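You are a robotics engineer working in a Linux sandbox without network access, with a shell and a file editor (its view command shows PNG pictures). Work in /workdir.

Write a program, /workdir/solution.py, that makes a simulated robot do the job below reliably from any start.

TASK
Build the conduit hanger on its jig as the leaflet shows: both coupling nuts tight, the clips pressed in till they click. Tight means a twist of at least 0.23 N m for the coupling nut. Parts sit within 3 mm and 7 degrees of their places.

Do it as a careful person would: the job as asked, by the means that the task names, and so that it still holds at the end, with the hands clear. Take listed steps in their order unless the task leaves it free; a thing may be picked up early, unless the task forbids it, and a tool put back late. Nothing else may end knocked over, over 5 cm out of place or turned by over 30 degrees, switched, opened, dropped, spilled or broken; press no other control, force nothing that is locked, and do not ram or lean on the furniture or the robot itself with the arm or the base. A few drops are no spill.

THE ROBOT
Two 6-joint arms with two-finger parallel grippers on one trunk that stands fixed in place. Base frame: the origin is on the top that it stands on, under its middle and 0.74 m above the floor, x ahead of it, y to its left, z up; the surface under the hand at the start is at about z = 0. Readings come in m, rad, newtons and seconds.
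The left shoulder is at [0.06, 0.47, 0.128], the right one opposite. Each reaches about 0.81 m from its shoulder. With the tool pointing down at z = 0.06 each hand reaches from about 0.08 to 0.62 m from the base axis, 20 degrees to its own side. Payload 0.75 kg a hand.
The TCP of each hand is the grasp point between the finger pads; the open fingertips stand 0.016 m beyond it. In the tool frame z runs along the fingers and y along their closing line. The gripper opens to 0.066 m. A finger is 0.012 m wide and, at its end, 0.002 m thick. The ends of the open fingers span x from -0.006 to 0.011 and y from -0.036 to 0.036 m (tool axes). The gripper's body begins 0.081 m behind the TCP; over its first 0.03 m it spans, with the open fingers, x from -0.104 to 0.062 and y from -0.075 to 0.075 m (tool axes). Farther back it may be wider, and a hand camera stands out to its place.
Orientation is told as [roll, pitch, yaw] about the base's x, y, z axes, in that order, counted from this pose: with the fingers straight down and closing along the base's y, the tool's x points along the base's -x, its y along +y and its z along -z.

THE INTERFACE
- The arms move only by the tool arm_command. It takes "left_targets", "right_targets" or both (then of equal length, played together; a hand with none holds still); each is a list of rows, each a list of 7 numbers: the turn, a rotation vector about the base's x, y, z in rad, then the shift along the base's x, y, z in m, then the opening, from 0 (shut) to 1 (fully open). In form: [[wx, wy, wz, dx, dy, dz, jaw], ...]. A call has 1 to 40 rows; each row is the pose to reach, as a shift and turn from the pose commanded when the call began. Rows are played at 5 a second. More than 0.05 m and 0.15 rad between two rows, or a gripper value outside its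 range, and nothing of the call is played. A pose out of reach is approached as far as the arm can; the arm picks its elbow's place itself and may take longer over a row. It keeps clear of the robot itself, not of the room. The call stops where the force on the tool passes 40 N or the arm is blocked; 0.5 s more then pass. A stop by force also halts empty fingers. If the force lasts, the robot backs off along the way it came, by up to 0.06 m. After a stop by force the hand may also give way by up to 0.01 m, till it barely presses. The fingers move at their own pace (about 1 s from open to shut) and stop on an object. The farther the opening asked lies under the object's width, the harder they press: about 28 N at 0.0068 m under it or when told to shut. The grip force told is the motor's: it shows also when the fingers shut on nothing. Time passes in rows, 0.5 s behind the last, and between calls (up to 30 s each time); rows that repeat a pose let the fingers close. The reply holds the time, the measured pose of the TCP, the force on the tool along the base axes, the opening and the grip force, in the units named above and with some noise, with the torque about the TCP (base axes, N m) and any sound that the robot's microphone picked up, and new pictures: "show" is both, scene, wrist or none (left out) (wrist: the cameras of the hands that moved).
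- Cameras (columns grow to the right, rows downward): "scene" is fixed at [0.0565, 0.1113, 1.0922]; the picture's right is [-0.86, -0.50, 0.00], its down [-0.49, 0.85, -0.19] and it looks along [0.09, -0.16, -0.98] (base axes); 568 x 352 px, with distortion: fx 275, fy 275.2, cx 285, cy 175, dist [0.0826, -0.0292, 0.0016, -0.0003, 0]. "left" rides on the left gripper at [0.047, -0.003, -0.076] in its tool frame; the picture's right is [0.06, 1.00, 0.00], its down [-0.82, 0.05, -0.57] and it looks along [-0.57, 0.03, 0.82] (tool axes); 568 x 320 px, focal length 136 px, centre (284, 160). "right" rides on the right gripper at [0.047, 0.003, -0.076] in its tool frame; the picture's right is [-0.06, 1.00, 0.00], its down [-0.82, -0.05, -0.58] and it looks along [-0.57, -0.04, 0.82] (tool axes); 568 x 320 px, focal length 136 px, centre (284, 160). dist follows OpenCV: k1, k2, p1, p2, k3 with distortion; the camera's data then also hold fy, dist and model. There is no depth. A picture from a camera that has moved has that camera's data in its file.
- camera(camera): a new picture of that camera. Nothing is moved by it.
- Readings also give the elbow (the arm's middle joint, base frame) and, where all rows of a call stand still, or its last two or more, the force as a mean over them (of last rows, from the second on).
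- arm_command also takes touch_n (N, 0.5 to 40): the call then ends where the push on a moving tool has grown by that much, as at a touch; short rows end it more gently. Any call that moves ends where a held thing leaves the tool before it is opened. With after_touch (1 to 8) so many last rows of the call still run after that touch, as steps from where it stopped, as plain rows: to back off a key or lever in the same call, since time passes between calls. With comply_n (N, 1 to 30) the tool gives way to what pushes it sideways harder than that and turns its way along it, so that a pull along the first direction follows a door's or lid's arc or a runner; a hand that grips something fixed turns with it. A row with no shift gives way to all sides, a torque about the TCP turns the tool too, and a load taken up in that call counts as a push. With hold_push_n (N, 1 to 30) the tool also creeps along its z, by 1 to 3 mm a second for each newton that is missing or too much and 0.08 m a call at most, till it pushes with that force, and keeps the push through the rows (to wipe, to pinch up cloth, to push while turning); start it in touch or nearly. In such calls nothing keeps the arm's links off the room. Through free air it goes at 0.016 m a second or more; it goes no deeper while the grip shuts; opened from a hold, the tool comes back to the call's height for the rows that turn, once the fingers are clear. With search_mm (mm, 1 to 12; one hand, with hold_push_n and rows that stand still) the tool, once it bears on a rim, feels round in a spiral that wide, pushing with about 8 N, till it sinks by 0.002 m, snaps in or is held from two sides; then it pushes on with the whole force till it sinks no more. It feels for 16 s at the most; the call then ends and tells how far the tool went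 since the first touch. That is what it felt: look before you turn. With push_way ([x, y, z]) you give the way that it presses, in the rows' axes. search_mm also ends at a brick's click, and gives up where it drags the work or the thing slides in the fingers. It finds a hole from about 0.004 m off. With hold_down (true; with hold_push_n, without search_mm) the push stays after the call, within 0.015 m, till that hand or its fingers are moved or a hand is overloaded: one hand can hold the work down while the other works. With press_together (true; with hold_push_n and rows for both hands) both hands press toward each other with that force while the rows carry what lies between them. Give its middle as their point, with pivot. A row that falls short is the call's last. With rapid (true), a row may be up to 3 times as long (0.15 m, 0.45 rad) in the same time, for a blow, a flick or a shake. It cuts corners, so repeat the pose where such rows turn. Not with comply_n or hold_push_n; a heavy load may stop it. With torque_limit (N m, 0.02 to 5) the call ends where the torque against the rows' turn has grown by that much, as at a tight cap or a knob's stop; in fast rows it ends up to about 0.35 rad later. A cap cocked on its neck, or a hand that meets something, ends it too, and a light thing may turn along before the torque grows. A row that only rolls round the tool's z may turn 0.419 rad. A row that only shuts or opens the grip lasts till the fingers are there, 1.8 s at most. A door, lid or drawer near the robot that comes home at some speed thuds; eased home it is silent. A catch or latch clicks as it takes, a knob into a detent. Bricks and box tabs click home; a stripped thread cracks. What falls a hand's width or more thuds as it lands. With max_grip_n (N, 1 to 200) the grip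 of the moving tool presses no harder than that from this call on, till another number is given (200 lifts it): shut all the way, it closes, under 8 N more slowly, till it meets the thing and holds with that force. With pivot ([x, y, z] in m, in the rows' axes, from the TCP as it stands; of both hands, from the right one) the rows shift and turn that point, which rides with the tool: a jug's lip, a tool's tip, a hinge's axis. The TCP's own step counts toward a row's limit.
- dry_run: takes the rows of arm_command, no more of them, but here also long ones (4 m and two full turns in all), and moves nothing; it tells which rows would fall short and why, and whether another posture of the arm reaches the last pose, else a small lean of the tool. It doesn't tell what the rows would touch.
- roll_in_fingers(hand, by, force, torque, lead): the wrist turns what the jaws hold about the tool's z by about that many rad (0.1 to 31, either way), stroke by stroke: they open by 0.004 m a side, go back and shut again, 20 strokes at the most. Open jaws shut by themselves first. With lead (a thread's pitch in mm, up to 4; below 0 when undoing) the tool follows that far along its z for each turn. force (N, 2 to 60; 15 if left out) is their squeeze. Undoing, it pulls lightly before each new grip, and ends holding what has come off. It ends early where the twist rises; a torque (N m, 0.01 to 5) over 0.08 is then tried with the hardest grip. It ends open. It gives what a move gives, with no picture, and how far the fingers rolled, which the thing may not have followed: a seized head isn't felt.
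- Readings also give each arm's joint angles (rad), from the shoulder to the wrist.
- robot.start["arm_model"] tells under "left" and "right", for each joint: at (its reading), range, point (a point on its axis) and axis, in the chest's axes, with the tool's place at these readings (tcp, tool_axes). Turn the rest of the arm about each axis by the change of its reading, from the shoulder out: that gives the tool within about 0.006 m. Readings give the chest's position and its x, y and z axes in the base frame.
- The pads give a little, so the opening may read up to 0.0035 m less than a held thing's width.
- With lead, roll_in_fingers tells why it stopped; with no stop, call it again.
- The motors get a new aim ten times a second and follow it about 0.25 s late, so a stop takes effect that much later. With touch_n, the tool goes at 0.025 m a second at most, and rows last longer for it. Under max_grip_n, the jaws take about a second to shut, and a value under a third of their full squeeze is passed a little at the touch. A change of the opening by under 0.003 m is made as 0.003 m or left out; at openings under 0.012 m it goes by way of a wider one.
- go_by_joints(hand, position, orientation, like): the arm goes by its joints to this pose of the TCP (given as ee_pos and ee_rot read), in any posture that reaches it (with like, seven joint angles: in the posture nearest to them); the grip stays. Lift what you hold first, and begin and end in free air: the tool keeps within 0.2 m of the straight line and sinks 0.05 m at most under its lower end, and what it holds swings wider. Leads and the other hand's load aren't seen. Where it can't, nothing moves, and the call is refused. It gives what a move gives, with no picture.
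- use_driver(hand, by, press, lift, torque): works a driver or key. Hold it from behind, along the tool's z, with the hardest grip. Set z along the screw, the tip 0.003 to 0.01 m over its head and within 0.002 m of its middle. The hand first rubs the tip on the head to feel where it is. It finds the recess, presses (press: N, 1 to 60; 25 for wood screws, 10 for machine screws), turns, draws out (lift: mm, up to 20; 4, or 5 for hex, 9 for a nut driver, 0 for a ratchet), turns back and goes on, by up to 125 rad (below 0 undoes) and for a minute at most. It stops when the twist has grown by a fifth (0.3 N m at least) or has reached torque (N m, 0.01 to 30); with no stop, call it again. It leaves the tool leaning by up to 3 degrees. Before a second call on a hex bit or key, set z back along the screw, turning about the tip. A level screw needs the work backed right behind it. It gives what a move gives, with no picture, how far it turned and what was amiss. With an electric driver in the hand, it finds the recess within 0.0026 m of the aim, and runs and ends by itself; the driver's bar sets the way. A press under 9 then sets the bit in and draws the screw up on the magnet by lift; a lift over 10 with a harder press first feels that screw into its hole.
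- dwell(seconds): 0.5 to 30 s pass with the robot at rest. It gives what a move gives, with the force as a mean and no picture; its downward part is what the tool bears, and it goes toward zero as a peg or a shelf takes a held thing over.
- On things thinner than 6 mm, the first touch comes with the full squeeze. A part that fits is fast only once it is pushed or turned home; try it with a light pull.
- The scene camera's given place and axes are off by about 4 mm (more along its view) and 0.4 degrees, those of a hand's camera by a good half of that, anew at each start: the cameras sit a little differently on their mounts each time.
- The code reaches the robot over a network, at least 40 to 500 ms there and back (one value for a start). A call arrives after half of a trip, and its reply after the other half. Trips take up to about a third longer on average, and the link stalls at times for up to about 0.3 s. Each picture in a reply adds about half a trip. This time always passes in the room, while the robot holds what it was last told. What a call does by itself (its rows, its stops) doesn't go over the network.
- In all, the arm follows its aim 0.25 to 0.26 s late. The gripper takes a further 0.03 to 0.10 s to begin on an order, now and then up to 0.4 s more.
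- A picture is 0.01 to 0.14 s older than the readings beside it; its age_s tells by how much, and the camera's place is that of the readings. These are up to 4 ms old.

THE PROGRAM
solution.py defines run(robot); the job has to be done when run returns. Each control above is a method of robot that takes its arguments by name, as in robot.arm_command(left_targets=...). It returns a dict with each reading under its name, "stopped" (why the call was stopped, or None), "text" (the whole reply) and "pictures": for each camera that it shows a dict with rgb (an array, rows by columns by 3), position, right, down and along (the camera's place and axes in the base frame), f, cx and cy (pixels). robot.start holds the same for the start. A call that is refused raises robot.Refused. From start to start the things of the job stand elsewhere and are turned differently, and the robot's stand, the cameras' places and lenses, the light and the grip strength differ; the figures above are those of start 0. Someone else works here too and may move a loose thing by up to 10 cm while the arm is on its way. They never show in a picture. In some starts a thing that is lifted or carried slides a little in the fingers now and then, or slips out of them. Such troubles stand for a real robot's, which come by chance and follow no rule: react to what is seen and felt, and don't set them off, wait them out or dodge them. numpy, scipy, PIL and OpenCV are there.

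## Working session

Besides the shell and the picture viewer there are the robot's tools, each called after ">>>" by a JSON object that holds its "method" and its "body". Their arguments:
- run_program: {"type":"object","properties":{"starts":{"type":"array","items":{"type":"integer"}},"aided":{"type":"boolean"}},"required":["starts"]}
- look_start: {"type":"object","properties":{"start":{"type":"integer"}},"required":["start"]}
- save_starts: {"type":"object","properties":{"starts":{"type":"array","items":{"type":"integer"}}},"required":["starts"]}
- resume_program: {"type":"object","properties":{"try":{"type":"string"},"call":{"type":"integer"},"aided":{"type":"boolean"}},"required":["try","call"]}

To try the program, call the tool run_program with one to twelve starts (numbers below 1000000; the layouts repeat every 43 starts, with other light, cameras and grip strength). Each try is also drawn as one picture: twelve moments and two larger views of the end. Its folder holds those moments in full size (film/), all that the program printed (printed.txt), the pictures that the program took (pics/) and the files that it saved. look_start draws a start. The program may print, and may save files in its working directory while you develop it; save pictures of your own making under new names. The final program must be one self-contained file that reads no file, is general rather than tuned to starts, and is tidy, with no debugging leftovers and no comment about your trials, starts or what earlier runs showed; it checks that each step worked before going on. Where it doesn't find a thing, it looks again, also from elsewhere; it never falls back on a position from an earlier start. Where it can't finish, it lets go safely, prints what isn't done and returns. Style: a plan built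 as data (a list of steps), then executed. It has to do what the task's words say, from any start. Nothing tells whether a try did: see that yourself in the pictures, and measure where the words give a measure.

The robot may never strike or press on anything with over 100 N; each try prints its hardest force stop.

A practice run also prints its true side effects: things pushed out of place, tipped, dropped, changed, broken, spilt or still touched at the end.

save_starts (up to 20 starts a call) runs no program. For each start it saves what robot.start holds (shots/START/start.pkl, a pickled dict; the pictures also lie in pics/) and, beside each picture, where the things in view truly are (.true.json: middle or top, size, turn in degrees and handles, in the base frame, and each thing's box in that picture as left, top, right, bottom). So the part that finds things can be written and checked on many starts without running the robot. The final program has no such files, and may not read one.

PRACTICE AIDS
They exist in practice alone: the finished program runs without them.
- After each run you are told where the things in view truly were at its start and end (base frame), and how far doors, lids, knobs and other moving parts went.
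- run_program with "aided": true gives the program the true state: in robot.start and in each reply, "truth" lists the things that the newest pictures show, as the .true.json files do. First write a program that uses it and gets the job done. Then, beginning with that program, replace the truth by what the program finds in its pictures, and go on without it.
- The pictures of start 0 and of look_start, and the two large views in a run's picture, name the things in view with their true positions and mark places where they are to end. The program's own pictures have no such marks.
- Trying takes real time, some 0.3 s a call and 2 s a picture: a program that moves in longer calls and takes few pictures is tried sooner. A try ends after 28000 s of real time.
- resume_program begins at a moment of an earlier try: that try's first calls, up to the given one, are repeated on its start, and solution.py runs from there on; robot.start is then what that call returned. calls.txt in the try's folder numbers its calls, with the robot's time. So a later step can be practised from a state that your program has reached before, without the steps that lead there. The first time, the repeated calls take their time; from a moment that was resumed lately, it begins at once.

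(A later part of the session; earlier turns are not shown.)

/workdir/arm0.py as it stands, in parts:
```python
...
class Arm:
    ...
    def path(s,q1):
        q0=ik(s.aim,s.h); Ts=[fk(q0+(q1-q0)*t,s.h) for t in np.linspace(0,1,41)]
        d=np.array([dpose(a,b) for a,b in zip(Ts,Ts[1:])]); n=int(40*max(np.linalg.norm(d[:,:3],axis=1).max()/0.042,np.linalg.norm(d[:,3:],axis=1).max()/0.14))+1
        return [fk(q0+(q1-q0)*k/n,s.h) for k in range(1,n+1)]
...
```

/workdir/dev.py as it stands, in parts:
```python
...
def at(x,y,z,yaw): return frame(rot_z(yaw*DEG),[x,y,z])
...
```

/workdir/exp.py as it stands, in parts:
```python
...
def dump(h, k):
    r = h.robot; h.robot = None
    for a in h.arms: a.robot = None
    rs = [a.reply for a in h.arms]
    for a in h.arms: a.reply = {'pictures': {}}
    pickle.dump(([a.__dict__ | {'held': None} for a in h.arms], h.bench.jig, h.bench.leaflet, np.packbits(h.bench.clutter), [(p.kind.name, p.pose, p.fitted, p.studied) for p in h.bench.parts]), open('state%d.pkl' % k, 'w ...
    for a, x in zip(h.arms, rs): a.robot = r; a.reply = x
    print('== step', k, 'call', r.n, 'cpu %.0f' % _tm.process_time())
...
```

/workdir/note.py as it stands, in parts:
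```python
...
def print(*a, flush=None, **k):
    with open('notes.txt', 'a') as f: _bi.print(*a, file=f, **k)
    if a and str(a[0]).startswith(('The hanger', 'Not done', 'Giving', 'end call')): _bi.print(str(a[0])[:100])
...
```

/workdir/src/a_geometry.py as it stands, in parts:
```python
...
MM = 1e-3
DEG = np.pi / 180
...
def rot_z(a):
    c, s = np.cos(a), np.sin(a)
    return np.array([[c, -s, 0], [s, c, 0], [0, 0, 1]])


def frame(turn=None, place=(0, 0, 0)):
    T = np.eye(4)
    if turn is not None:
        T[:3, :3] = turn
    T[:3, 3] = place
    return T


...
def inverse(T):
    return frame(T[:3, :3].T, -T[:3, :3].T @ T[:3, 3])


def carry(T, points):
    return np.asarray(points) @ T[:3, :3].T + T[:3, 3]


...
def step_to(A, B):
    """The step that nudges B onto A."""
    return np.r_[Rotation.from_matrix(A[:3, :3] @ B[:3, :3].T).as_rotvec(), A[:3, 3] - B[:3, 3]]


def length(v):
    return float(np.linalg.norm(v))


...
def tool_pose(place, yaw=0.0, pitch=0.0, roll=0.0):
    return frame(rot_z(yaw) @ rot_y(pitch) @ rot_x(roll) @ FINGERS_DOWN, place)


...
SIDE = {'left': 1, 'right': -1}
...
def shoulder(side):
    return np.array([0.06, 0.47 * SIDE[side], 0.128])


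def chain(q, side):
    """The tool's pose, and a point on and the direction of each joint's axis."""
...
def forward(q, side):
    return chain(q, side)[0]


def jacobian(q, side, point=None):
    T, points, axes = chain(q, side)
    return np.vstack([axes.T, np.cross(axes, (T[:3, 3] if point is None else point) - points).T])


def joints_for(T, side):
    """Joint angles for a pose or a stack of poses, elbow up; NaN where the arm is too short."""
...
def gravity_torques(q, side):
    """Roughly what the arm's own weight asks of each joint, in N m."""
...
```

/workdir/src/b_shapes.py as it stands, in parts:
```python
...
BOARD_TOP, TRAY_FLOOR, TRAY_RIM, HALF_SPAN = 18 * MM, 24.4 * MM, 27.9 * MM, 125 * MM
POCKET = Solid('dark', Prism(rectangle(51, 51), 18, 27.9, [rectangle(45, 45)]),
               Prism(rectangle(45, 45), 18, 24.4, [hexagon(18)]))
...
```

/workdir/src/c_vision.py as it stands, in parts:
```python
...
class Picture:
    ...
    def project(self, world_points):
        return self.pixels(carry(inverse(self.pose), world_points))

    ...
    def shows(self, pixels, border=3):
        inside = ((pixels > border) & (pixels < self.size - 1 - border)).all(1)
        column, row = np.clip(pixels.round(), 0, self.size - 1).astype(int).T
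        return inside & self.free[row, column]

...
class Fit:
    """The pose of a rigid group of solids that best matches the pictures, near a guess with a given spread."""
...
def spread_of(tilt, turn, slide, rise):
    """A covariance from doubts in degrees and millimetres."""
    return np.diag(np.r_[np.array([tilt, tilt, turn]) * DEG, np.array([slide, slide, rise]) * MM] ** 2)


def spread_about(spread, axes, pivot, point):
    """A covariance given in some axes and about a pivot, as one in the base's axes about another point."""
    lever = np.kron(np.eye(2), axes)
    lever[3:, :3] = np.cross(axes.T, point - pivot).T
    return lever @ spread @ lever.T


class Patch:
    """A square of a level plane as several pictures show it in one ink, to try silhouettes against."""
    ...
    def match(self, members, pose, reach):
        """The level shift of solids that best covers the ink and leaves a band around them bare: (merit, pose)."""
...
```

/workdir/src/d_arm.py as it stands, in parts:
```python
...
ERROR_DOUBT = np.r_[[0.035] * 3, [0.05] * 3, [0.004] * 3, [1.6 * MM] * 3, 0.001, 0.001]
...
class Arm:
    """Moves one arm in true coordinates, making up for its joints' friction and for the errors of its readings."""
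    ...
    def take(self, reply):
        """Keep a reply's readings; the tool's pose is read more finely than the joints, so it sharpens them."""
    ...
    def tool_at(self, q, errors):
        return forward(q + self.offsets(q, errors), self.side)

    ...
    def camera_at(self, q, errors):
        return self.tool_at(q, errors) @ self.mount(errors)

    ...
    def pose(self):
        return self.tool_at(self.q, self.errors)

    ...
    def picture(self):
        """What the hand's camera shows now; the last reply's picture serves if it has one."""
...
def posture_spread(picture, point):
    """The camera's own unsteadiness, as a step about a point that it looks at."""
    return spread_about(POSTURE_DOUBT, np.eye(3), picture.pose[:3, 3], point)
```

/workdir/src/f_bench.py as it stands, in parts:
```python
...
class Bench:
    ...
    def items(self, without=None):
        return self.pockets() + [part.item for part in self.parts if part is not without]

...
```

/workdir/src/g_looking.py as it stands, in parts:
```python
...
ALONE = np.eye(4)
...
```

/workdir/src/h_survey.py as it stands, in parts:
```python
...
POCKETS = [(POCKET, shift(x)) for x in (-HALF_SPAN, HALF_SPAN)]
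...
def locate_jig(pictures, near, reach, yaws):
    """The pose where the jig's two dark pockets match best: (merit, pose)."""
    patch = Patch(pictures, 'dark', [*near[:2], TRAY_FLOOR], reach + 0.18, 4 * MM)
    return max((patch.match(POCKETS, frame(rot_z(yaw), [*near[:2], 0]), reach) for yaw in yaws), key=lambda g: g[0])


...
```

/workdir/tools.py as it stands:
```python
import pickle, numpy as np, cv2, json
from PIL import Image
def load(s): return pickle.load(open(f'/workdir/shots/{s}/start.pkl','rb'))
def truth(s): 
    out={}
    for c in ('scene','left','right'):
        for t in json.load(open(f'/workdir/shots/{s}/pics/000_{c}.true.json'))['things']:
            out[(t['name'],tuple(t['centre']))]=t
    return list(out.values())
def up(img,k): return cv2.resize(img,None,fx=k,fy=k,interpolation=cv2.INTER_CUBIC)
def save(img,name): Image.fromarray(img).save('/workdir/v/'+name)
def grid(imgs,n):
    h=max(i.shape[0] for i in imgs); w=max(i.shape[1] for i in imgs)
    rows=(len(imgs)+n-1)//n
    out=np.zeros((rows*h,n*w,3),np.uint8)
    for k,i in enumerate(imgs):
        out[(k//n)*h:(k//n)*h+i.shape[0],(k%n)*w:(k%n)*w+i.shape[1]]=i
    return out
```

```bash
cd /workdir && cp -r src /tmp/src_027 && cat > cs.py <<'EOF'
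"""calibration study helpers"""
from dev import *
class Still:
    class Refused(Exception): pass
    def __init__(s,start): s.start=start
def loadsv(run):
    start,L,jig=pickle.load(open('/workdir/sv/%s.pkl'%run,'rb'))
    for r in [start]+[x[2] for x in L]:
        for p in r['pictures'].values(): p['rgb']=cv2.imdecode(p['rgb'],1)
    arms={s:Arm(Still(start),s) for s in SIDE}; q0={s:a.q.copy() for s,a in arms.items()}; sweeps={a:[] for a in arms.values()}; close={a:[] for a in arms.values()}
    for i,side,r in L:
        a=arms[side]; a.take(r); (sweeps if i<=24 else close)[a].append(a.picture())
    if jig is not None and run!='027_start77': jig=at(*np.round((jig[:2,3]-[.03,0])/.05)*.05+[.03,0],0,-90)
    else: jig={'027_start77':at(.28,.05,0,-90),'023_start49':at(.23,-.1,0,-90)}.get(run)
    return list(arms.values()),sweeps,close,jig,q0,start
RUNS=sorted(os.path.basename(f)[:-4] for f in glob.glob('/workdir/sv/*.pkl'))
EOF
cat > t65.py <<'EOF'
from cs import *
import time
def sight_pocket(picture, pose, reach):
    patch = Patch([picture], 'dark', carry(pose, [0, 0, TRAY_FLOOR]), reach + 0.06, 2 * MM)
    if not patch.views: return 0,None
    merit, guess = max((patch.match([(POCKET, ALONE)], pose @ frame(rot_z(turn * DEG)), reach) for turn in (0, -7, 7)), key=lambda g: g[0])
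    middle = carry(guess, [0, 0, TRAY_FLOOR]); ray = middle - picture.pose[:3, 3]
    spread = spread_of(2.5, 3, 1.5, 1.5); spread[3:, 3:] += np.outer(ray, ray) * 0.05 ** 2
    return merit,Fit([picture], [(POCKET, ALONE)], guess, spread_about(spread, np.eye(3), middle, guess[:3, 3]))
if __name__=='__main__':
  for run in sys.argv[1:]:
    arms,sweeps,close,jig,q0,start=loadsv(run); t=time.time()
    roughs=[locate_jig(sweeps[a][:5], (0.27, 0), 0.26, np.radians(np.arange(-180, 0, 6))) for a in arms]
    print(run,[('%.2f'%m,(T[:2,3]*1e3).round().tolist(),round(np.degrees(np.arctan2(T[1,0],T[0,0])))) for m,T in roughs],'%.1f'%(time.time()-t))
    rough=max(roughs,key=lambda g:g[0])[1]
    for a in arms:
        for p in sweeps[a][:5]+close[a]:
            for _,off in POCKETS:
                T=rough@off; d=length(T[:3,3]-p.pose[:3,3])
                if not p.shows(p.project(T[None,:3,3]+[0,0,.025]))[0]: print('   -   ',end='|'); continue
                m,f=sight_pocket(p,T,0.02+0.15*d)
                print('%3d %.2f %.2f %3d %2d'%(d*1e3,m,f.support,f.count,length(step_to(f.pose,T)[3:])*1e3) if f else ' none',end='|')
        print()
EOF
python t65.py 027_start74 027_start77 027_start85 027_start72
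```

```text
027_start74 [('0.41', [266.0, -60.0], -90), ('0.50', [282.0, -44.0], -90)] 1.0
293 0.60 0.61 120 25|   -   |301 0.52 0.46  98 26|   -   |280 0.67 0.52 212 24|416 0.75 0.58 280 29|270 0.69 0.53 245 26|410 0.48 0.70 103 43|   -   |   -   |285 0.67 0.65 197  9|189 0.78 0.67 344  6|205 0.73 0.61 262  8|   -   |218 0.69 0.58 286 18|317 0.73 0.57 412 17|201 0.78 0.65 306 16|   -   |   -   |186 0.76 0.58 324  6|192 0.68 0.62 327 12|392 0.50 0.61  69 88|179 0.43 0.70 347 20|   -   |209 0.71 0.67 324 18|   -   |
   -   |282 0.63 0.55 184  9|   -   |294 0.59 0.48 163  5|358 0.67 0.56 212 11|277 0.65 0.56 190  1|345 0.74 0.57 345  7|260 0.73 0.48 276  2|   -   |   -   |   -   |182 0.68 0.52 296 10|   -   |207 0.77 0.52 323  5|193 0.70 0.59 322  6|   -   |208 0.69 0.55 231  7|   -   |   -   |206 0.74 0.48 257  4|214 0.71 0.55 276  8|   -   |   -   |205 0.75 0.50 354  3|202 0.72 0.48 351  2|327 0.50 0.39 132 11|
027_start77 [('0.42', [290.0, 48.0], -90), ('0.34', [274.0, 32.0], -84)] 0.9
288 0.43 0.39 178  7|   -   |301 0.39 0.28 158  1|   -   |281 0.45 0.35 184  2|357 0.58 0.56 211  7|261 0.59 0.51 257  1|343 0.65 0.54 321  6|   -   |   -   |211 0.53 0.54 249  6|   -   |197 0.55 0.62 283 18|361 0.56 0.64 107 31|207 0.56 0.44 282  3|316 0.67 0.57 370  7|   -   |193 0.68 0.57 272 11|   -   |194 0.60 0.60 310  9|192 0.50 0.51 283 13|404 0.38 0.40  84 22|183 0.62 0.59 289 16|352 0.42 0.54 153 19|207 0.49 0.41 300 11|   -   |
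   -   |293 0.54 0.38 185 11|   -   |305 0.49 0.29 158 10|424 0.44 0.50 219 25|287 0.55 0.40 168 13|412 0.54 0.57 259 31|269 0.63 0.61 289 18|   -   |   -   |   -   |219 0.67 0.75 267  9|   -   |200 0.70 0.68 295  9|403 0.25 0.38  87 45|191 0.57 0.59 327 18|192 0.49 0.55 307 11|   -   |   -   |208 0.68 0.73 307 16|353 0.42 0.57 172 24|185 0.57 0.53 332  6|   -   |203 0.62 0.63 286 16|   -   |211 0.69 0.59 265  8|
027_start85 [('0.40', [274.0, 152.0], -90), ('0.22', [258.0, -116.0], -102)] 1.0
   -   |   -   |   -   |   -   |302 0.52 0.48 185  4|299 0.61 0.47 180  8|290 0.61 0.43 299  3|284 0.68 0.50 319  6|   -   |   -   |   -   |271 0.51 0.39 201  7|   -   |287 0.47 0.38 167  9|344 0.56 0.56 158  5|264 0.53 0.38 194  6|328 0.64 0.50 283  3|244 0.67 0.48 279  4|   -   |   -   |   -   |   -   |247 0.60 0.30 324  8|384 0.68 0.51 272 18|268 0.43 0.37 160  4|399 0.60 0.54 240 17|274 0.46 0.48 177  5|   -   |267 0.52 0.44 209  6|   -   |
   -   |   -   |   -   |   -   |504 0.39 0.21 255 53|323 0.51 0.17 160 34|   -   |310 0.53 0.48 281 35|   -   |   -   |   -   |280 0.49 0.13 186 14|   -   |294 0.42 0.29 136 19|423 0.45 0.20 249 24|   -   |   -   |253 0.57 0.40 266 29|   -   |   -   |
027_start72 [('0.34', [270.0, -64.0], -90), ('0.40', [270.0, -72.0], -90)] 1.0
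295 0.45 0.25 145 11|   -   |   -   |   -   |291 0.49 0.32 210 12|441 0.64 0.46 284 10|277 0.62 0.27 258 11|   -   |   -   |   -   |270 0.51 0.47 178 24|224 0.73 0.42 307 17|221 0.58 0.28 294 16|   -   |212 0.60 0.33 276 15|342 0.69 0.44 356 18|208 0.67 0.46 275 17|   -   |   -   |219 0.67 0.42 256 22|215 0.61 0.40 266 27|433 0.36 0.29  65 72|208 0.76 0.51 277 10|342 0.37 0.38 299 49|206 0.63 0.36 318 10|   -   |
   -   |286 0.49 0.35 183 10|   -   |295 0.44 0.40 162 11|339 0.50 0.48 211 15|278 0.49 0.35 195  7|327 0.63 0.47 264 10|263 0.66 0.45 316  6|   -   |   -   |   -   |214 0.63 0.61 293 16|393 0.11 0.11  43 80|197 0.36 0.58 235 41|193 0.62 0.49 256 20|   -   |   -   |182 0.49 0.51 264 21|   -   |224 0.69 0.59 294 17|206 0.53 0.43 272 20|328 0.49 0.57 308 23|350 0.38 0.37 155 52|179 0.51 0.52 253 38|   -   |199 0.58 0.45 288 15|
```

```bash
cd /workdir && cat > t66.py <<'EOF'
from cs import *
from t65 import sight_pocket
def solve(arm,S,jig,v0,doubt=ERROR_DOUBT*1.5):
    def mis(v):
        ms=[W@step_to(cam@inverse(arm.camera_at(q,v))@jig@off,seen) for q,cam,seen,off,W in S]
        return np.r_[np.concatenate([m/(1+m@m/30)**.25 for m in ms]),v/doubt]
    r=least_squares(mis,v0,x_scale=doubt,max_nfev=15); return r.x,np.linalg.inv(r.jac.T@r.jac),np.median((r.fun[:6*len(S)].reshape(-1,6)**2).sum(1))
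def entry(p,f,off):
    u=np.linalg.inv(f.information+np.eye(6))*2+posture_spread(p,f.pose[:3,3]); return (p.q,p.pose.copy(),f.pose,off,np.linalg.cholesky(np.linalg.inv(u)).T)
out={}
for run in RUNS[int(sys.argv[1])::2]:
    arms,sweeps,close,jig,q0,start=loadsv(run)
    if jig is None: jig={'027_start74':at(.28,-.05,0,-90),'027_start85':at(.28,.15,0,-90)}[run]
    for a in arms:
        P=sweeps[a][:5]+close[a]; S=[]
        for p in P:
            for _,off in POCKETS:
                T=jig@off; d=length(T[:3,3]-p.pose[:3,3])
                if d<.36 and p.shows(p.project(T[None,:3,3]+[0,0,.025]))[0]:
                    m,f=sight_pocket(p,T,0.02+0.15*d)
                    if m>.35 and f.support>.25: S.append(entry(p,f,off))
        v,C,c0=solve(a,S,jig,np.zeros(14))
        for it in range(2):
            S=[]; sup=[]
            for p in P:
                p.pose=a.camera_at(p.q,v); f=Fit([p],POCKETS,jig,posture_spread(p,jig[:3,3])*(16 if it==0 else 6))
                if f.support>.22 and f.count>100: S.append(entry(p,f,np.eye(4))); sup.append(f.support)
            v,C,c=solve(a,S,jig,v)
        e=step_to(a.tool_at(q0[a.side],v),forward(q0[a.side],a.side))
        out[run,a.side]=(v,C,q0[a.side],S,jig,a.told_mount)
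        print(run[4:],a.side[0],len(S),'%.2f chi %.1f'%(np.mean(sup),c),(v[:6]*1e3).round().astype(int),(v[6:]*1e3).round(1),'start err',(e*1e3).round().astype(int),flush=True)
pickle.dump(out,open('truecal%s.pkl'%sys.argv[1],'wb'))
EOF
python t66.py 0 > o1.txt & python t66.py 1 > o2.txt; wait; cat o1.txt | cut -c1-170; tail -12 o2.txt | cut -c1-170
```

```text
start0 l 12 0.70 chi 0.9 [  2  -2  -2 -16   4 -33] [-0.4  0.8 -0.7 -0.5  1.7 -1.1  0.6 -0.7] start err [-11  11  34  -2  -2   1]
start0 r 12 0.69 chi 2.4 [ -7  18 -20 -29  43   0] [ 2.6 -3.4 -0.3  1.5  1.  -1.2 -1.   1.8] start err [-49   3 -10   4  -8  -1]
start5 l 11 0.35 chi 1.3 [-1  4  0 13  4 -5] [-2.7  4.   0.1 -0.1 -0.3  0.3 -0.3 -0.2] start err [11 -8  9  1  1 -1]
start5 r 10 0.35 chi 2.6 [  1  -1   1  27 -18  79] [ 5.1 -1.2  0.5  1.   0.3 -3.9  0.2  0.2] start err [ 31  -9 -70   1   6   0]
start44 l 12 0.45 chi 0.9 [-10   6  -3  29  -2 -11] [ 1.2 -1.4  1.1  1.2 -4.2 -3.7 -0.7  0. ] start err [ 24 -17   0   3   1  -1]
start44 r 10 0.46 chi 2.0 [  32   13  -13 -101   11   19] [ 4.   2.4 -0.4  4.1  2.  -2.9 -1.2  0.6] start err [-54 -74 -31   1  -1   0]
start47 l 12 0.49 chi 0.3 [-8  3 -5 18  1  9] [ 0.4  0.4 -0.6  1.   2.4  0.5 -0.3 -0.4] start err [ 10 -15 -15   1  -1   0]
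start47 r 12 0.33 chi 1.4 [-11  10 -12   7  32  26] [ 0.2 -1.   0.4 -3.7 -1.1  0.5 -0.8  0.8] start err [-19  22 -35   1  -5   0]
start50 l 12 0.41 chi 3.1 [ 11 -12  10 -62 -19  14] [-2.5 -2.2 -0.1  0.8  0.6 -3.1  1.2 -1.2] start err [-55  33 -15  -6  -5   2]
start50 r 12 0.52 chi 2.0 [ 10  24 -19 -53  21  16] [ 1.6  0.6  0.3 -1.  -0.8 -0.4 -1.4  1.5] start err [-47 -30 -20   4  -3  -4]
start53 l 10 0.33 chi 2.7 [ 46 -12  -4 -89  57  24] [ 0.1 -9.   0.3  0.3 -0.6 -0.9  0.5 -0.1] start err [ -2  93 -12   1  14   7]
start53 r 10 0.56 chi 5.0 [ 26  14 -11 -68  -1  14] [ 2.   2.3 -0.1  1.   0.7  2.  -0.7  0.3] start err [-54 -38  -6   6  -1  -1]
start55 l 11 0.47 chi 0.6 [  5   2  -2   4  17 -10] [-0.3 -2.7 -0.2 -0.1  0.4 -1.9 -0.3 -0. ] start err [15  6 16  1  4  0]
start55 r 12 0.57 chi 1.3 [  6   1  10   4 -33  34] [ 1.2  0.3  0.   1.8  0.7  0.   0.3 -0.2] start err [ 19 -11 -27   1   6  -4]
start49 l 11 0.49 chi 1.7 [-12  15  -7  52   7 -48] [ 3.2 -1.3 -0.1 -0.2 -0.7 -3.4 -1.1  0.4] start err [ 40 -36  44   4   2  -3]
start49 r 12 0.53 chi 3.4 [ -19    5  -11    8   46 -108] [-0.4 -0.8  0.  -0.5 -2.4 -1.   0.4  1. ] start err [-23  35  91   0  -9   1]
start58 l 12 0.69 chi 0.7 [ -7   8 -14  35  23 -29] [-2.3 -3.  -0.3 -0.1  0.4  3.6 -0.8  0.3] start err [38 -6 30  2  4  1]
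start58 r 12 0.62 chi 0.3 [  1  -4  -4  -4   9 -11] [ 3.2 -4.3 -0.1 -3.5 -0.2  1.4 -0.3 -0.5] start err [-2 -3 11 -1 -2  4]
start60 l 12 0.33 chi 1.6 [-13   1  -4  45   6  -6] [ 2.5 -2.9  0.3  3.  -1.3 -0.8 -1.1  0.3] start err [ 37 -25  -5   3   3   1]
start60 r 12 0.50 chi 1.2 [ -1 -26  26  42 -44  50] [ 0.4 -2.6  0.3  1.6  0.3 -6.9  0.6 -0.6] start err [ 59   7 -47  -5   6   4]
start62 l 12 0.65 chi 0.4 [ 3 -5  3 -9 -2 15] [ 3.9  1.6 -0.1  3.4  0.3 -0.1  0.1 -0. ] start err [ -9   0 -14  -1  -1   0]
start62 r 11 0.54 chi 0.8 [-1  7 -8 -9 17 -7] [ 3.1  0.   0.4  2.6 -1.5 -4.1 -0.6  1.1] start err [-9 17  7 -1 -2  0]
start64 l 12 0.54 chi 7.2 [-14  38 -33 100  67 -84] [-1.1 -1.8 -0.4  2.2 -0.6 -0.8 -2.5 -0.1] start err [122  -3 101   7  12  -2]
start64 r 10 0.49 chi 1.2 [-2  4 -5 15 -2 -2] [ 7.  -1.2 -0.1  1.7  0.3 -5.1 -0.4 -0.2] start err [ 9 11  5 -1  2  0]
start66 l 12 0.44 chi 0.7 [ 15  -6   2 -42   6  45] [ 0.6  0.2  0.3  1.7 -0.2  2.2  0.4 -0.1] start err [-26  33 -37  -3   0   2]
start66 r 12 0.49 chi 3.3 [ 15 -10  12  -1 -42   5] [ 2.1 -0.4 -0.3 -1.7  1.  -3.8  0.1 -0.7] start err [ 31 -26  10  -1   8   1]
start109 l 12 0.60 chi 0.9 [ 16  -8   3 -43   6  46] [ 2.5 -3.4  0.9 -0.5 -2.  -1.8  0.5  0.1] start err [-28  33 -38  -3   1   2]
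start109 r 12 0.68 chi 5.8 [ 13 -10  12   0 -43   7] [-1.5 -3.   0.3 -0.4 -0.7  0.8  0.6 -1.7] start err [ 31 -26   6  -1   7   0]
start69 l 12 0.58 chi 0.5 [ -5   9  -6  22   8 -42] [ 1.8 -2.5 -0.2 -2.8  0.1  1.2 -0.4  0.5] start err [ 21 -11  44   2   1  -2]
start69 r 12 0.55 chi 4.5 [ 26  -4   5 -35 -34  30] [ 2.5 -0.  -0.4  2.3  2.1 -3.1 -0.1 -1.2] start err [  5 -48  -6   1   6   0]
start71 l 11 0.59 chi 3.4 [ -4 -21  19 -31 -42  47] [-4.8 -5.  -0.7 -0.   3.2  4.1  1.8  0. ] start err [-51 -14 -53  -3  -8   2]
start71 r 10 0.44 chi 0.6 [-8  6 -7 13 16 19] [-2.4  0.1 -0.   1.6  0.6 -3.3 -0.5  0.5] start err [ -4  17 -23   0  -2   0]
start73 l 12 0.41 chi 0.6 [ 13  -1   4 -33   2   0] [-1.2  3.  -0.6 -0.1  2.  -0.2  0.4 -0.1] start err [-17  28   7  -2   0  -1]
start73 r 12 0.35 chi 0.7 [ -1   4 -11   2  18  44] [-0.8 -2.6 -0.2 -0.2  1.7 -1.  -0.3 -0.3] start err [ -7   7 -44  -1  -1   2]
start75 l 12 0.60 chi 1.0 [ 6  3 -3 -1 14 34] [ 1.3 -0.4  0.  -2.1  0.8  1.6 -0.3  0.6] start err [ 10  10 -29   0   3   0]
start75 r 12 0.48 chi 1.7 [ 11  -5   6  -4 -29   8] [ 1.9 -3.7 -0.4 -0.1  1.4 -2.6  0.3 -1.9] start err [ 23 -17   2  -2   6   1]
start77 l 12 0.49 chi 2.7 [ 21   2  -1 -37  22  24] [ 4.6  0.9 -0.3  0.6  1.5 -0.4 -0.3  1.8] start err [-7 43 -7 -2  3  0]
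start77 r 12 0.56 chi 3.0 [ -5 -14   9  48 -27  31] [-4.5 -1.7  0.3 -0.9 -0.2  3.9  0.5 -1. ] start err [ 53  19 -34  -4   6   3]
start68 l 12 0.63 chi 12.9 [-24  -3  11  10 -53 -67] [ 0.5  0.6 -0.6 -0.6  0.7  0.7  1.1 -2.8] start err [-29 -35  43  -2 -12  -2]
start68 r 12 0.61 chi 1.4 [-19  -1  -2  31  23 -26] [ 2.  -3.3 -0.2  0.5  0.1 -3.1  0.1  1.2] start err [ 4 38  8 -1 -5  1]
start70 l 12 0.46 chi 0.7 [-14  -2   0  26  -7  18] [ 1.1 -0.1 -0.2 -1.2  1.1  2.3  0.2 -0.5] start err [ 14 -23 -33   1  -1   1]
start70 r 10 0.49 chi 0.8 [-9  1 -4  9 22  2] [-0.6 -2.1  0.1 -0.1 -0.4 -2.4 -0.5  0.8] start err [-9 17 -9  0 -5  2]
start72 l 12 0.35 chi 1.5 [-21  12  -9  74  13 -21] [-1.  -2.6  0.8  0.4 -3.2 -0.9 -0.7  0.6] start err [ 66 -39   3   4   4  -2]
start72 r 11 0.42 chi 10.5 [  41  -26   39  -41 -102   58] [14.2  1.4 -0.9  4.   4.5  1.5  2.  -1.6] start err [ 47 -82 -25  -1  16  -1]
start74 l 12 0.59 chi 3.2 [-40  22 -21 100  -5 -26] [-1.6  2.6 -0.7  0.4  1.8  1.  -1.1 -0.8] start err [ 50 -83  14   4  -5  -2]
start74 r 12 0.48 chi 1.6 [-16  -4   4  16  12 -50] [ 1.3  3.5 -0.1 -2.9 -1.   2.3 -0.3  1.1] start err [ 2 20 38  0 -5  1]
start76 l 8 0.67 chi 2.3 [  6 -33  38 -73 -88 -70] [ 3.7  6.4 -0.5  5.3 -0.1 -0.6  2.  -0.4] start err [-109  -25   58   -3  -14    0]
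start76 r 6 0.45 chi 1.2 [ 10  18 -14 -36  12  55] [-0.8 -0.9  0.  -2.1  1.  -0.2 -1.3 -0.1] start err [-37  16 -41   2  -4  -2]
start85 l 11 0.39 chi 0.4 [-4 -3  0  7 -7 25] [-1.6 -0.3  0.3 -1.6 -0.3  2.8 -0.  -0.1] start err [  1 -12 -29   1   0   1]
start85 r 7 0.37 chi 0.2 [-32 -14  -2 109   3  62] [ 1.8  1.5  0.5  1.5 -0.4  2.   0.6  0. ] start err [ 108  -12 -103   -1   11    7]
```

```bash
cd /workdir && cat > t67.py <<'EOF'
from cs import *
D={**pickle.load(open('truecal0.pkl','rb')),**pickle.load(open('truecal1.pkl','rb'))}
V=np.array([v[0][:6]*[SIDE[s],1,1,SIDE[s],1,SIDE[s]] for (r,s),v in D.items()])
w,U=np.linalg.eigh(V.T@V/len(V)); print('sd',np.sqrt(w)*1e3); print(U.T); print('mean',V.mean(0)*1e3,'sd',V.std(0)*1e3)
W=np.array([v[0][6:] for v in D.values()]); print('rest mean',W.mean(0)*1e3,'sd',W.std(0)*1e3)
# pose where the TCP error is least
def err(p):
    q=joints_for(tool_pose(p[:3],0,p[3],p[4]),'left'); return (jacobian(q,'left')[3:]@V.T).ravel()*1e3
r=least_squares(err,[.35,.2,.1,0,0]); print(r.x,np.sqrt((r.fun.reshape(3,-1)**2).mean(1)))
for p in [(.3,.2,.05,0,0),(.3,0,.05,0,0),(.2,.1,.05,0,0),(.4,.3,.05,0,0),(.3,.2,.2,0,0),(.3,.2,.05,.6,0),(.3,.2,.05,-.6,0)]: print(p,np.sqrt((err(np.array(p)).reshape(3,-1)**2).mean(1)))
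for key in [('027_start68','left'),('027_start72','right'),('025_start64','left')]:
    v,C,q0,S,jig,tm=D[key]; a=Arm.__new__(Arm); a.side=key[1]; a.told_mount=tm; print(key,v*1e3)
    for q,cam,seen,off,Wt in S:
        m=step_to(cam@inverse(a.camera_at(q,v))@jig@off,seen); print(q,m*1e3,'%.1f'%((Wt@m)**2).sum())
EOF
python t67.py
```

```text
sd [ 1.27  3.55  5.65 29.47 40.95 47.62]
[[ 0.66 -0.32 -0.57  0.22 -0.31 -0.  ]
 [ 0.6   0.58  0.51  0.16 -0.16 -0.  ]
 [-0.21  0.7  -0.56 -0.25 -0.3   0.03]
 [ 0.28  0.17 -0.23 -0.2   0.74 -0.51]
 [ 0.01 -0.18  0.2  -0.46 -0.49 -0.68]
 [-0.3   0.12 -0.07  0.78 -0.09 -0.52]]
mean [-1.32 -0.18 -0.02  0.38 -2.29 -2.59] sd [16.65 11.58 11.8  42.21 29.87 40.26]
rest mean [ 0.12 -0.52 -0.02  0.06  0.04 -0.55  0.02 -0.15] sd [3.43 2.36 0.44 2.05 1.56 2.31 0.77 0.93]
[ 0.15  0.31  0.04 -0.33 -0.59] [1.7  1.55 1.61]
(0.3, 0.2, 0.05, 0, 0) [2.3  4.8  1.99]
(0.3, 0, 0.05, 0, 0) [2.89 5.86 3.37]
(0.2, 0.1, 0.05, 0, 0) [3.12 4.51 2.27]
(0.4, 0.3, 0.05, 0, 0) [2.25 4.91 2.14]
(0.3, 0.2, 0.2, 0, 0) [3.54 5.04 1.84]
(0.3, 0.2, 0.05, 0.6, 0) [0.85 5.29 4.74]
(0.3, 0.2, 0.05, -0.6, 0) [5.01 7.69 2.5 ]
('027_start68', 'left') [-24.3   -3.18  11.5    9.65 -53.23 -67.29   0.52   0.58  -0.63  -0.59   0.69   0.7    1.11  -2.76]
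[-0.86  0.23  1.52 -0.46  1.8  -0.87] [-3.08  0.83 -0.25 -0.73 -1.28  0.2 ] 3.5
[-1.05  0.04  1.67 -0.18  1.54 -1.04] [-5.48  0.52 -0.24 -0.73 -2.15  0.66] 7.4
[-1.04  0.05  1.65 -0.    1.45 -1.04] [-1.89 -0.81  2.16  0.14 -0.2   0.24] 1.2
[-0.91  0.16  1.5   0.09  1.42 -0.92] [ 2.38 -1.61  3.4   0.64  1.99 -0.57] 13.9
[-1.12  0.68  1.07  0.32  2.1  -2.61] [ 0.74  2.19  4.81 -1.83  0.19  0.19] 19.6
[-1.25 -0.32  2.46  0.89  0.68 -1.36] [ 2.49 -1.42 -0.07 -1.39 -1.54  0.09] 16.7
[-0.84  0.13  1.74 -0.01  1.32 -0.82] [-0.1  -0.32  2.38 -0.78  1.2  -0.38] 11.3
[-1.1   0.56  1.13 -0.2   1.16  0.55] [-1.01 -6.12  2.3   2.87  0.19  0.53] 32.7
[-0.78 -0.41  2.54 -0.53  0.38  0.72] [-3.72 -1.94 -2.29 -1.54 -0.99  2.46] 18.1
[-1.26 -0.07  2.1   0.41  1.09  1.7 ] [-0.03  2.73  1.57 -0.98 -1.51 -0.35] 15.3
[-0.38  0.09  2.01 -0.79  1.3   2.08] [ 0.5  -1.86 -2.69 -0.78  2.09 -0.79] 18.4
[-0.6   0.58  1.25 -0.45  1.96  2.55] [-3.15 -0.13  0.03 -0.61  2.19  0.29] 23.7
('027_start72', 'right') [  40.56  -26.2    39.11  -40.84 -102.23   57.61   14.23    1.38   -0.89    4.      4.53    1.51    2.04   -1.55]
[0.86 0.23 1.52 0.47 1.8  0.87] [ 2.87 -1.28  3.82  0.75  2.78  0.74] 12.5
[1.05 0.04 1.66 0.18 1.55 1.03] [ 3.65 -0.    3.78 -0.25  3.24  1.  ] 10.9
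[1.04 0.04 1.64 0.   1.45 1.04] [-0.98  0.53 -0.25 -0.03  0.86 -0.03] 1.3
[ 0.91  0.16  1.5  -0.08  1.42  0.92] [-6.98  0.6  -4.87  0.17 -1.8  -0.68] 15.7
[ 0.81  0.37  1.43  0.15  1.77 -2.85] [-1.69  3.91 -0.2  -1.54  0.09  0.83] 11.0
[ 0.36  0.08  2.03  0.81  1.32 -2.06] [-4.99  0.43  6.32 -1.83 -2.35 -0.29] 13.8
[ 0.99  0.31  1.68  0.72  0.67 -1.04] [-2.28 -4.92  0.33  1.94  0.05  0.2 ] 10.3
[0.78 0.51 1.24 0.15 1.83 0.28] [-5.73  1.81 -1.01 -0.37 -1.01 -0.47] 3.5
[ 1.3   0.79  0.67 -0.32  1.66  1.29] [-3.89 -2.54 -7.05  0.03 -1.63  0.06] 13.3
[ 1.21 -0.32  2.46 -0.85  0.69  1.38] [-2.31 -3.3   7.22 -2.31  2.33  2.34] 37.2
[ 1.12  0.1   1.83 -0.35  1.36  1.79] [-0.25  5.   -0.3  -2.87  1.53  0.93] 23.1
('025_start64', 'left') [-14.14  38.37 -33.17  99.72  66.69 -83.67  -1.15  -1.8   -0.4    2.19  -0.6   -0.85  -2.53  -0.1 ]
[-0.86  0.23  1.52 -0.46  1.79 -0.87] [ 2.43 -0.43  1.24 -0.25  1.49  0.54] 4.2
[-1.05  0.04  1.67 -0.19  1.54 -1.03] [ 5.43 -0.8  -0.51 -0.16  2.44 -0.01] 9.0
[-1.04  0.05  1.64  0.    1.45 -1.04] [ 1.31 -1.42 -1.66  0.35  0.96 -0.17] 2.8
[-0.91  0.17  1.49  0.09  1.42 -0.92] [-3.31 -0.86 -3.55 -0.24 -1.07  0.19] 6.8
[-0.91  0.55  1.28  0.01  1.96 -2.92] [ 2.4  -1.46 -3.13  1.7  -0.34  1.41] 10.8
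[-1.22 -0.55  2.63  0.76  0.57 -1.21] [ 4.3   2.93  3.25  1.01  3.67 -2.72] 58.2
[-0.78 -0.04  1.93 -0.09  1.17 -0.7 ] [-3.27 -0.7  -2.03  0.01 -1.41  0.13] 7.2
[-1.14  0.83  0.58 -0.09  1.66 -0.02] [-4.16  1.11 -0.39 -0.31 -1.14 -0.58] 4.2
[-0.58 -0.62  2.66 -0.78  0.43  1.07] [-4.88 -0.48 -0.06  0.72 -1.68  1.36] 11.5
[-0.95  0.16  1.9  -0.85  0.51  1.24] [-0.06  1.83 -0.07 -0.19  1.59  0.42] 4.4
[-0.54  0.42  1.49 -0.45  1.78  2.69] [ 3.01  4.98  5.33 -0.08 -3.28  0.76] 49.4
[-0.87 -0.17  2.07 -0.09  1.15  2.87] [ 1.83 -2.58 -0.49  1.63  0.23 -0.36] 9.4
```

```bash
cd /workdir && cat > t68.py <<'EOF'
from cs import *
D={**pickle.load(open('truecal0.pkl','rb')),**pickle.load(open('truecal1.pkl','rb'))}
def cands(q,side,cam,P):
    """columns: step of the camera (about point P) per unit of each candidate parameter"""
    J=jacobian(q,side,P); T,pts,ax=chain(q,side); g=gravity_torques(q,side); c={}
    for k in range(3): c['base%s'%'xyz'[k]]=np.r_[0,0,0,np.eye(3)[k]]
    for k in range(2): c['btilt%d'%k]=np.r_[np.eye(3)[k],np.cross(np.eye(3)[k],P-pts[0])]
    c['upper']=np.r_[0,0,0,(pts[2]-pts[1])/.3]; c['fore']=np.r_[0,0,0,(pts[3]-pts[2])/.3]; c['lateral']=np.r_[0,0,0,ax[1]]
    for j in range(6):
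        c['lin%d'%j]=J[:,j]*q[j]; c['sin%d'%j]=J[:,j]*np.sin(q[j]); c['cos%d'%j]=J[:,j]*np.cos(q[j]); c['sin2_%d'%j]=J[:,j]*np.sin(2*q[j]);c['cos2_%d'%j]=J[:,j]*np.cos(2*q[j])
        if j: c['grav%d'%j]=J[:,j]*g[j]; c['sgn%d'%j]=J[:,j]*np.tanh(g[j]/.05)
    for j in range(1,6):
        n=np.cross(ax[j-1],ax[j]) if j!=2 else np.cross(ax[1],(pts[2]-pts[1])/.3)
        c['skew%d'%j]=np.r_[n,np.cross(n,P-pts[j])]
    return c
rows={}
for key,(v,C,q0,S,jig,tm) in D.items():
    a=Arm.__new__(Arm); a.side=key[1]; a.told_mount=tm
    def mis(v): return np.concatenate([W@step_to(cam@inverse(a.camera_at(q,v))@jig@off,seen) for q,cam,seen,off,W in S])
    r=mis(v); A=np.array([(mis(v+d)-r)/1e-6 for d in np.eye(14)*1e-6]).T; B={}
    for q,cam,seen,off,W in S:
        for n,c in cands(q+v[:6],key[1],cam,seen[:3,3]).items(): B.setdefault(n,[]).append(-W@c)
    rows[key]=(r,A,{n:np.concatenate(b) for n,b in B.items()},v)
def total(extra,keys=None,show=False):
    t=[]
    for key,(r,A,B,v) in rows.items():
        M=np.c_[A*ERROR_DOUBT*1.5,np.array([B[n]*s for n,s in extra]).T.reshape(len(r),-1)]; x0=np.r_[v/ERROR_DOUBT/1.5,np.zeros(len(extra))]
        x=np.linalg.solve(M.T@M+np.eye(len(x0)),-M.T@(r-M@x0)); e=r+M@(x-x0); t.append(e@e+x@x)
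        if show and r@r>60: print(key,'%.0f>%.0f'%(r@r,e@e),(x[:6]*ERROR_DOUBT[:6]*1.5e3).round(),(x[14:]*[s for n,s in extra]*1e3).round(1))
    return np.array(t)
chosen=[]; base=total([]); print('base',base.mean(),np.median(base))
for it in range(6):
    res=sorted((total(chosen+[(n,.01)]).mean(),n) for n in next(iter(rows.values()))[2] if n not in dict(chosen))
    print([('%.1f'%a,n) for a,n in res[:7]]); chosen.append((res[0][1],.01))
total(chosen,show=True)
pickle.dump(rows,open('calrows.pkl','wb'))
EOF
python t68.py
```

```text
base 37.902420769137464 22.781497408139636
[('18.5', 'basex'), ('31.4', 'basey'), ('31.7', 'skew2'), ('32.6', 'lateral'), ('32.9', 'btilt1'), ('33.5', 'upper'), ('33.5', 'cos2_0')]
[('13.2', 'basey'), ('15.4', 'cos2_0'), ('15.5', 'lin0'), ('15.5', 'cos0'), ('15.7', 'lateral'), ('15.9', 'sin0'), ('16.2', 'upper')]
[('12.3', 'btilt1'), ('12.4', 'lin4'), ('12.4', 'basez'), ('12.4', 'cos4'), ('12.5', 'skew5'), ('12.5', 'sin2_4'), ('12.6', 'lin2')]
[('11.5', 'lin4'), ('11.5', 'cos4'), ('11.6', 'sin2_4'), ('11.6', 'skew5'), ('11.7', 'cos2_4'), ('11.7', 'grav4'), ('11.8', 'lin2')]
[('10.9', 'skew5'), ('11.0', 'lateral'), ('11.0', 'fore'), ('11.1', 'skew4'), ('11.1', 'cos2_1'), ('11.1', 'cos2_0'), ('11.1', 'skew2')]
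[('10.4', 'fore'), ('10.5', 'cos2_1'), ('10.5', 'cos2_0'), ('10.5', 'lateral'), ('10.5', 'upper'), ('10.5', 'lin0'), ('10.5', 'cos0')]
('022_start0', 'right') 69>5 [  2.   6.  -0. -24.  39.   6.] [ 7.7  2.4 -5.7  0.1 -0.8 -1.3]
('023_start50', 'left') 71>8 [ 18.  -5.  -4. -61. -16.  20.] [-5.   2.1  3.7  0.8 -1.5  1. ]
('025_start49', 'right') 77>21 [  -9.    5.   -2.   14.   44. -100.] [ 6.9 -0.3 -8.1 -0.6 -3.3 -1.7]
('025_start64', 'left') 178>21 [-28.  21.  -4.  98.  60. -95.] [10.8 -2.3 -8.8  0.6  6.9 -0.9]
('025_start66', 'right') 64>7 [  2.  -5.   2.  -8. -42.  -6.] [-6.8  0.9  5.   1.8 -1.1  0.1]
('027_start109', 'right') 80>7 [  2.  -5.   3.  -9. -44.  -2.] [-6.2  1.   7.2  1.4 -2.2 -0.5]
('027_start69', 'right') 69>8 [ 15.  -2.  -1. -41. -34.  21.] [-5.1  1.8  6.8  1.  -1.8 -0.5]
('027_start71', 'left') 79>10 [  8. -10.   3. -27. -38.  57.] [-6.5  0.3  7.2  0.5 -0.4  0.4]
('025_start57', 'left') 90>13 [-25.  11.  -4.  87. -34.  37.] [-5.2 -5.1  2.6  2.7  3.2 -0.6]
('027_start68', 'left') 182>12 [ -6.  -1.   1.  19. -53. -54.] [-8.5 -1.7  7.8  3.3  4.1  0.8]
('027_start72', 'right') 153>17 [ 21.  -1.  11. -45. -96.  41.] [-11.1   2.9   6.5   3.3   4.   -1.1]
('027_start74', 'left') 78>7 [-33.  14. -10. 105. -12. -21.] [-1.5 -6.4  4.9  2.3 -0.5 -2.7]
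```

```bash
cd /workdir && cat > t69.py <<'EOF'
from cs import *
rows=pickle.load(open('calrows.pkl','rb'))
names=['basex','basey','basez','btilt0','btilt1']; sd=np.r_[ERROR_DOUBT,.007,.007,.007,.005,.005]
def mirror(s): m=SIDE[s]; return np.r_[m,1,1,m,1,m, m,1,m,1,m,1, 1,1, 1,m,1,m,1]
data=[]
for (run,s),(r,A,B,v) in rows.items():
    M=np.c_[A,np.array([B[n] for n in names]).T]; x0=np.r_[v,np.zeros(5)]; m=mirror(s); data.append((M*m*np.sqrt(4),(r-M@x0)*np.sqrt(4)))
C=np.diag(sd**2)
for it in range(60):
    Ci=np.linalg.inv(C); acc=0; X=[]
    for M,r in data:
        P=np.linalg.inv(M.T@M+Ci); x=-P@M.T@r; acc=acc+P+np.outer(x,x); X.append(x)
    C=acc/len(data)
    k=np.r_[0:6,14:19]; C2=np.diag(np.diag(C)); C2[np.ix_(k,k)]=C[np.ix_(k,k)]; C=C2
X=np.array(X); print('sd',np.sqrt(np.diag(C))*1e3); print('mean',X.mean(0)*1e3)
Ck=C[np.ix_(k,k)]; d=np.sqrt(np.diag(Ck)); print((Ck/d/d[:,None]).round(2))
def tcp(p):
    T=tool_pose(p[:3],*p[3:]); q=joints_for(T,'left'); J=np.c_[jacobian(q,'left')[3:],np.eye(3),np.cross([1,0,0],T[:3,3]-shoulder('left')),np.cross([0,1,0],T[:3,3]-shoulder('left'))]; return np.sqrt(np.diag(J@Ck@J.T))*1e3
for p in [(.3,.2,.05),(.3,0,.05),(.2,.1,.05),(.4,.3,.05),(.4,.47,.05),(.3,.2,.2),(.37,.19,.22),(.3,.2,.05,0,.6),(.3,.2,.05,0,-.6),(.3,.2,.05,0,0,.6),(.3,.2,.05,0,0,-.6),(.3,-.2,.05)]: print(p,tcp(p))
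pickle.dump((data,C),open('calprior.pkl','wb'))
EOF
python t69.py
```

```text
sd [13.39  7.18  4.96 42.46 28.03 38.96  3.    2.27  3.19  2.06  1.57  2.42  0.29  0.38  4.53  1.69  1.02  4.86  6.81]
mean [-0.06  0.58 -1.03  0.4  -1.87 -1.51 -0.87 -0.81 -0.04  0.02  0.02 -0.6  -0.02 -0.03 -0.58 -0.09  0.25  0.39  0.72]
[[ 1.   -0.3  -0.12 -0.99  0.11  0.21  0.02  0.94 -0.33 -0.27 -0.05]
 [-0.3   1.   -0.06  0.37  0.65  0.28  0.68 -0.21  0.03 -0.55 -0.79]
 [-0.12 -0.06  1.    0.11 -0.28 -0.12  0.   -0.11  0.22 -0.05 -0.14]
 [-0.99  0.37  0.11  1.   -0.03 -0.19  0.06 -0.95  0.28  0.19 -0.03]
 [ 0.11  0.65 -0.28 -0.03  1.    0.15  0.95  0.18 -0.59 -0.6  -0.87]
 [ 0.21  0.28 -0.12 -0.19  0.15  1.    0.11  0.24 -0.07 -0.41 -0.26]
 [ 0.02  0.68  0.    0.06  0.95  0.11  1.    0.09 -0.48 -0.55 -0.93]
 [ 0.94 -0.21 -0.11 -0.95  0.18  0.24  0.09  1.   -0.39 -0.36 -0.14]
 [-0.33  0.03  0.22  0.28 -0.59 -0.07 -0.48 -0.39  1.    0.6   0.43]
 [-0.27 -0.55 -0.05  0.19 -0.6  -0.41 -0.55 -0.36  0.6   1.    0.77]
 [-0.05 -0.79 -0.14 -0.03 -0.87 -0.26 -0.93 -0.14  0.43  0.77  1.  ]]
(0.3, 0.2, 0.05) [2.39 4.6  1.32]
(0.3, 0, 0.05) [3.2  5.49 2.28]
(0.2, 0.1, 0.05) [4.   5.61 1.71]
(0.4, 0.3, 0.05) [1.12 3.02 1.23]
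(0.4, 0.47, 0.05) [0.9  1.04 1.02]
(0.3, 0.2, 0.2) [3.32 4.59 1.44]
(0.37, 0.19, 0.22) [2.57 4.27 1.6 ]
(0.3, 0.2, 0.05, 0, 0.6) [1.28 4.26 4.58]
(0.3, 0.2, 0.05, 0, -0.6) [6.23 8.19 2.47]
(0.3, 0.2, 0.05, 0, 0, 0.6) [4.88 4.75 3.23]
(0.3, 0.2, 0.05, 0, 0, -0.6) [4.14 1.17 4.02]
(0.3, -0.2, 0.05) [nan nan nan]
```

```bash
cd /workdir && cat ed.py && grep -n "errors\|ERROR_DOUBT\|joints_for" src/*.py | grep -v "^src/a_" | cut -c1-170
```

```text
def sub(f,a,b,n=1):
    f='/workdir/'+f; s=open(f).read(); assert s.count(a)>=1,(f,a); open(f,'w').write(s.replace(a,b) if n==0 else s.replace(a,b,n))
def between(f,a,b,new):
    f='/workdir/'+f; s=open(f).read(); i=s.index(a); j=s.index(b,i) if b else len(s); open(f,'w').write(s[:i]+new+s[j:])
src/d_arm.py:7:ERROR_DOUBT = np.r_[[0.035] * 3, [0.05] * 3, [0.004] * 3, [1.6 * MM] * 3, 0.001, 0.001]
src/d_arm.py:12:    """Moves one arm in true coordinates, making up for its joints' friction and for the errors of its readings."""
src/d_arm.py:16:        self.errors = np.zeros(len(ERROR_DOUBT))
src/d_arm.py:46:    def offsets(self, q, errors):
src/d_arm.py:47:        return errors[:6] + np.r_[0, errors[12:], 0, 0, 0] * (gravity_torques(q, self.side) - [0, 6, 4, 0, 0, 0])
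src/d_arm.py:49:    def tool_at(self, q, errors):
src/d_arm.py:50:        return forward(q + self.offsets(q, errors), self.side)
src/d_arm.py:52:    def mount(self, errors):
src/d_arm.py:53:        return nudged(self.told_mount, errors[6:12])
src/d_arm.py:55:    def camera_at(self, q, errors):
src/d_arm.py:56:        return self.tool_at(q, errors) @ self.mount(errors)
src/d_arm.py:70:        return self.tool_at(self.q, self.errors)
src/d_arm.py:73:        q = joints_for(pose, self.side)
src/d_arm.py:74:        return q - self.offsets(q, self.errors)
src/d_arm.py:190:        return Picture(shot, self.q, self.pose, self.mount(self.errors), self.gap, self.warmth)
src/d_arm.py:194:    """Finds both arms' reading errors and the jig's place from the jig's poses as the cameras saw them."""
src/d_arm.py:198:        self.doubt = np.r_[ERROR_DOUBT, ERROR_DOUBT, 0.1, 0.03, 0.03]
src/d_arm.py:201:    def errors(self, values, arm):
src/d_arm.py:208:        return inverse(arm.camera_at(q, self.errors(values, arm))) @ self.jig_at(values)
src/d_arm.py:231:            each.errors = self.errors(self.values, each)
src/f_bench.py:137:    q = joints_for(tools, arm.side) - arm.errors[:6]
src/f_bench.py:156:    tools = np.array([arm.tool_at(each, arm.errors) for each in q])
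src/g_looking.py:109:                        + 0.25 * abs(joints_for(tools[some], arm.side) - arm.q).max(1))
src/h_survey.py:110:    """Finds the jig, the arms' reading errors, the leaflet and the parts."""
src/h_survey.py:148:        q = np.array([joints_for(tool, arm.side) for tool, _ in views]).reshape(-1, 6)
src/h_survey.py:169:        note(arm.errors[:6] * 1e3)
src/h_survey.py:178:                    picture.pose = arm.camera_at(picture.q, arm.errors)
```

```bash
cd /workdir && cat > t70.py <<'EOF'
from cs import *
from scipy.optimize import minimize
data,C=pickle.load(open('calprior.pkl','rb'))
def nll(C):
    Ci=np.linalg.inv(C); t=0
    for M,r in data:
        H=M.T@M+Ci; b=M.T@r; t+=r@r-b@np.linalg.solve(H,b)+np.linalg.slogdet(H)[1]+np.linalg.slogdet(C)[1]
    return t/len(data)
def tip(p):
    T=tool_pose(p); q=joints_for(T,'left'); d=T[:3,3]-shoulder('left'); return np.c_[jacobian(q,'left')[3:],np.zeros((3,8)),np.eye(3),np.cross([1,0,0],d),np.cross([0,1,0],d)]
def prior(x,pts):
    e=np.exp(x)*1e-3; sd=np.r_[e[:6],[e[6]]*3,[e[7]]*3,1e-4,1e-4,[e[8]]*3,[e[9]]*2]; J=np.vstack([tip(p) for p in pts]) if pts else np.zeros((1,19))
    return np.linalg.inv(np.diag(sd**-2)+J.T@J/e[10]**2)
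print('empirical',nll(C)); x0=np.log([20,12,8,50,40,50,3,2,7,8,2.])
for pts in ([],[(.4,.47,.05)],[(.3,.47,.05),(.55,.47,.05)],[(.3,.47,.05),(.55,.47,.05),(.42,.47,.25)],[(.3,.47,.1),(.55,.47,.1),(.42,.35,.1),(.42,.59,.1)]):
    r=minimize(lambda x:nll(prior(x,pts))+.02*((x-x0)**2).sum(),x0,method='L-BFGS-B',options=dict(maxiter=30)); print(pts,'%.1f %.1f'%(nll(prior(x0,pts)),r.fun),np.exp(r.x).round(1))
EOF
python t70.py
```

```text
empirical 107.6662198649653
[] 132.4 127.4 [13.7  4.2  4.7 42.5 28.2 39.1  2.8  2.   3.   3.8  2. ]
[(0.4, 0.47, 0.05)] 123.6 119.4 [ 13.9   4.5   5.3 155.  128.7  39.1   2.7   2.    3.6   4.1   1. ]
[(0.3, 0.47, 0.05), (0.55, 0.47, 0.05)] 121.7 119.0 [ 55.5   5.5   5.4 154.5 129.4  39.1   2.7   2.    3.6   4.4   1.4]
[(0.3, 0.47, 0.05), (0.55, 0.47, 0.05), (0.42, 0.47, 0.25)] 121.3 119.4 [ 46.5   5.2   5.6 167.  128.6  39.1   2.7   2.1   3.7   4.8   1.8]
[(0.3, 0.47, 0.1), (0.55, 0.47, 0.1), (0.42, 0.35, 0.1), (0.42, 0.59, 0.1)] 122.0 120.2 [ 26.2   4.5   5.2 163.1 133.1  39.1   2.7   2.    4.4   4.2   2.5]
```

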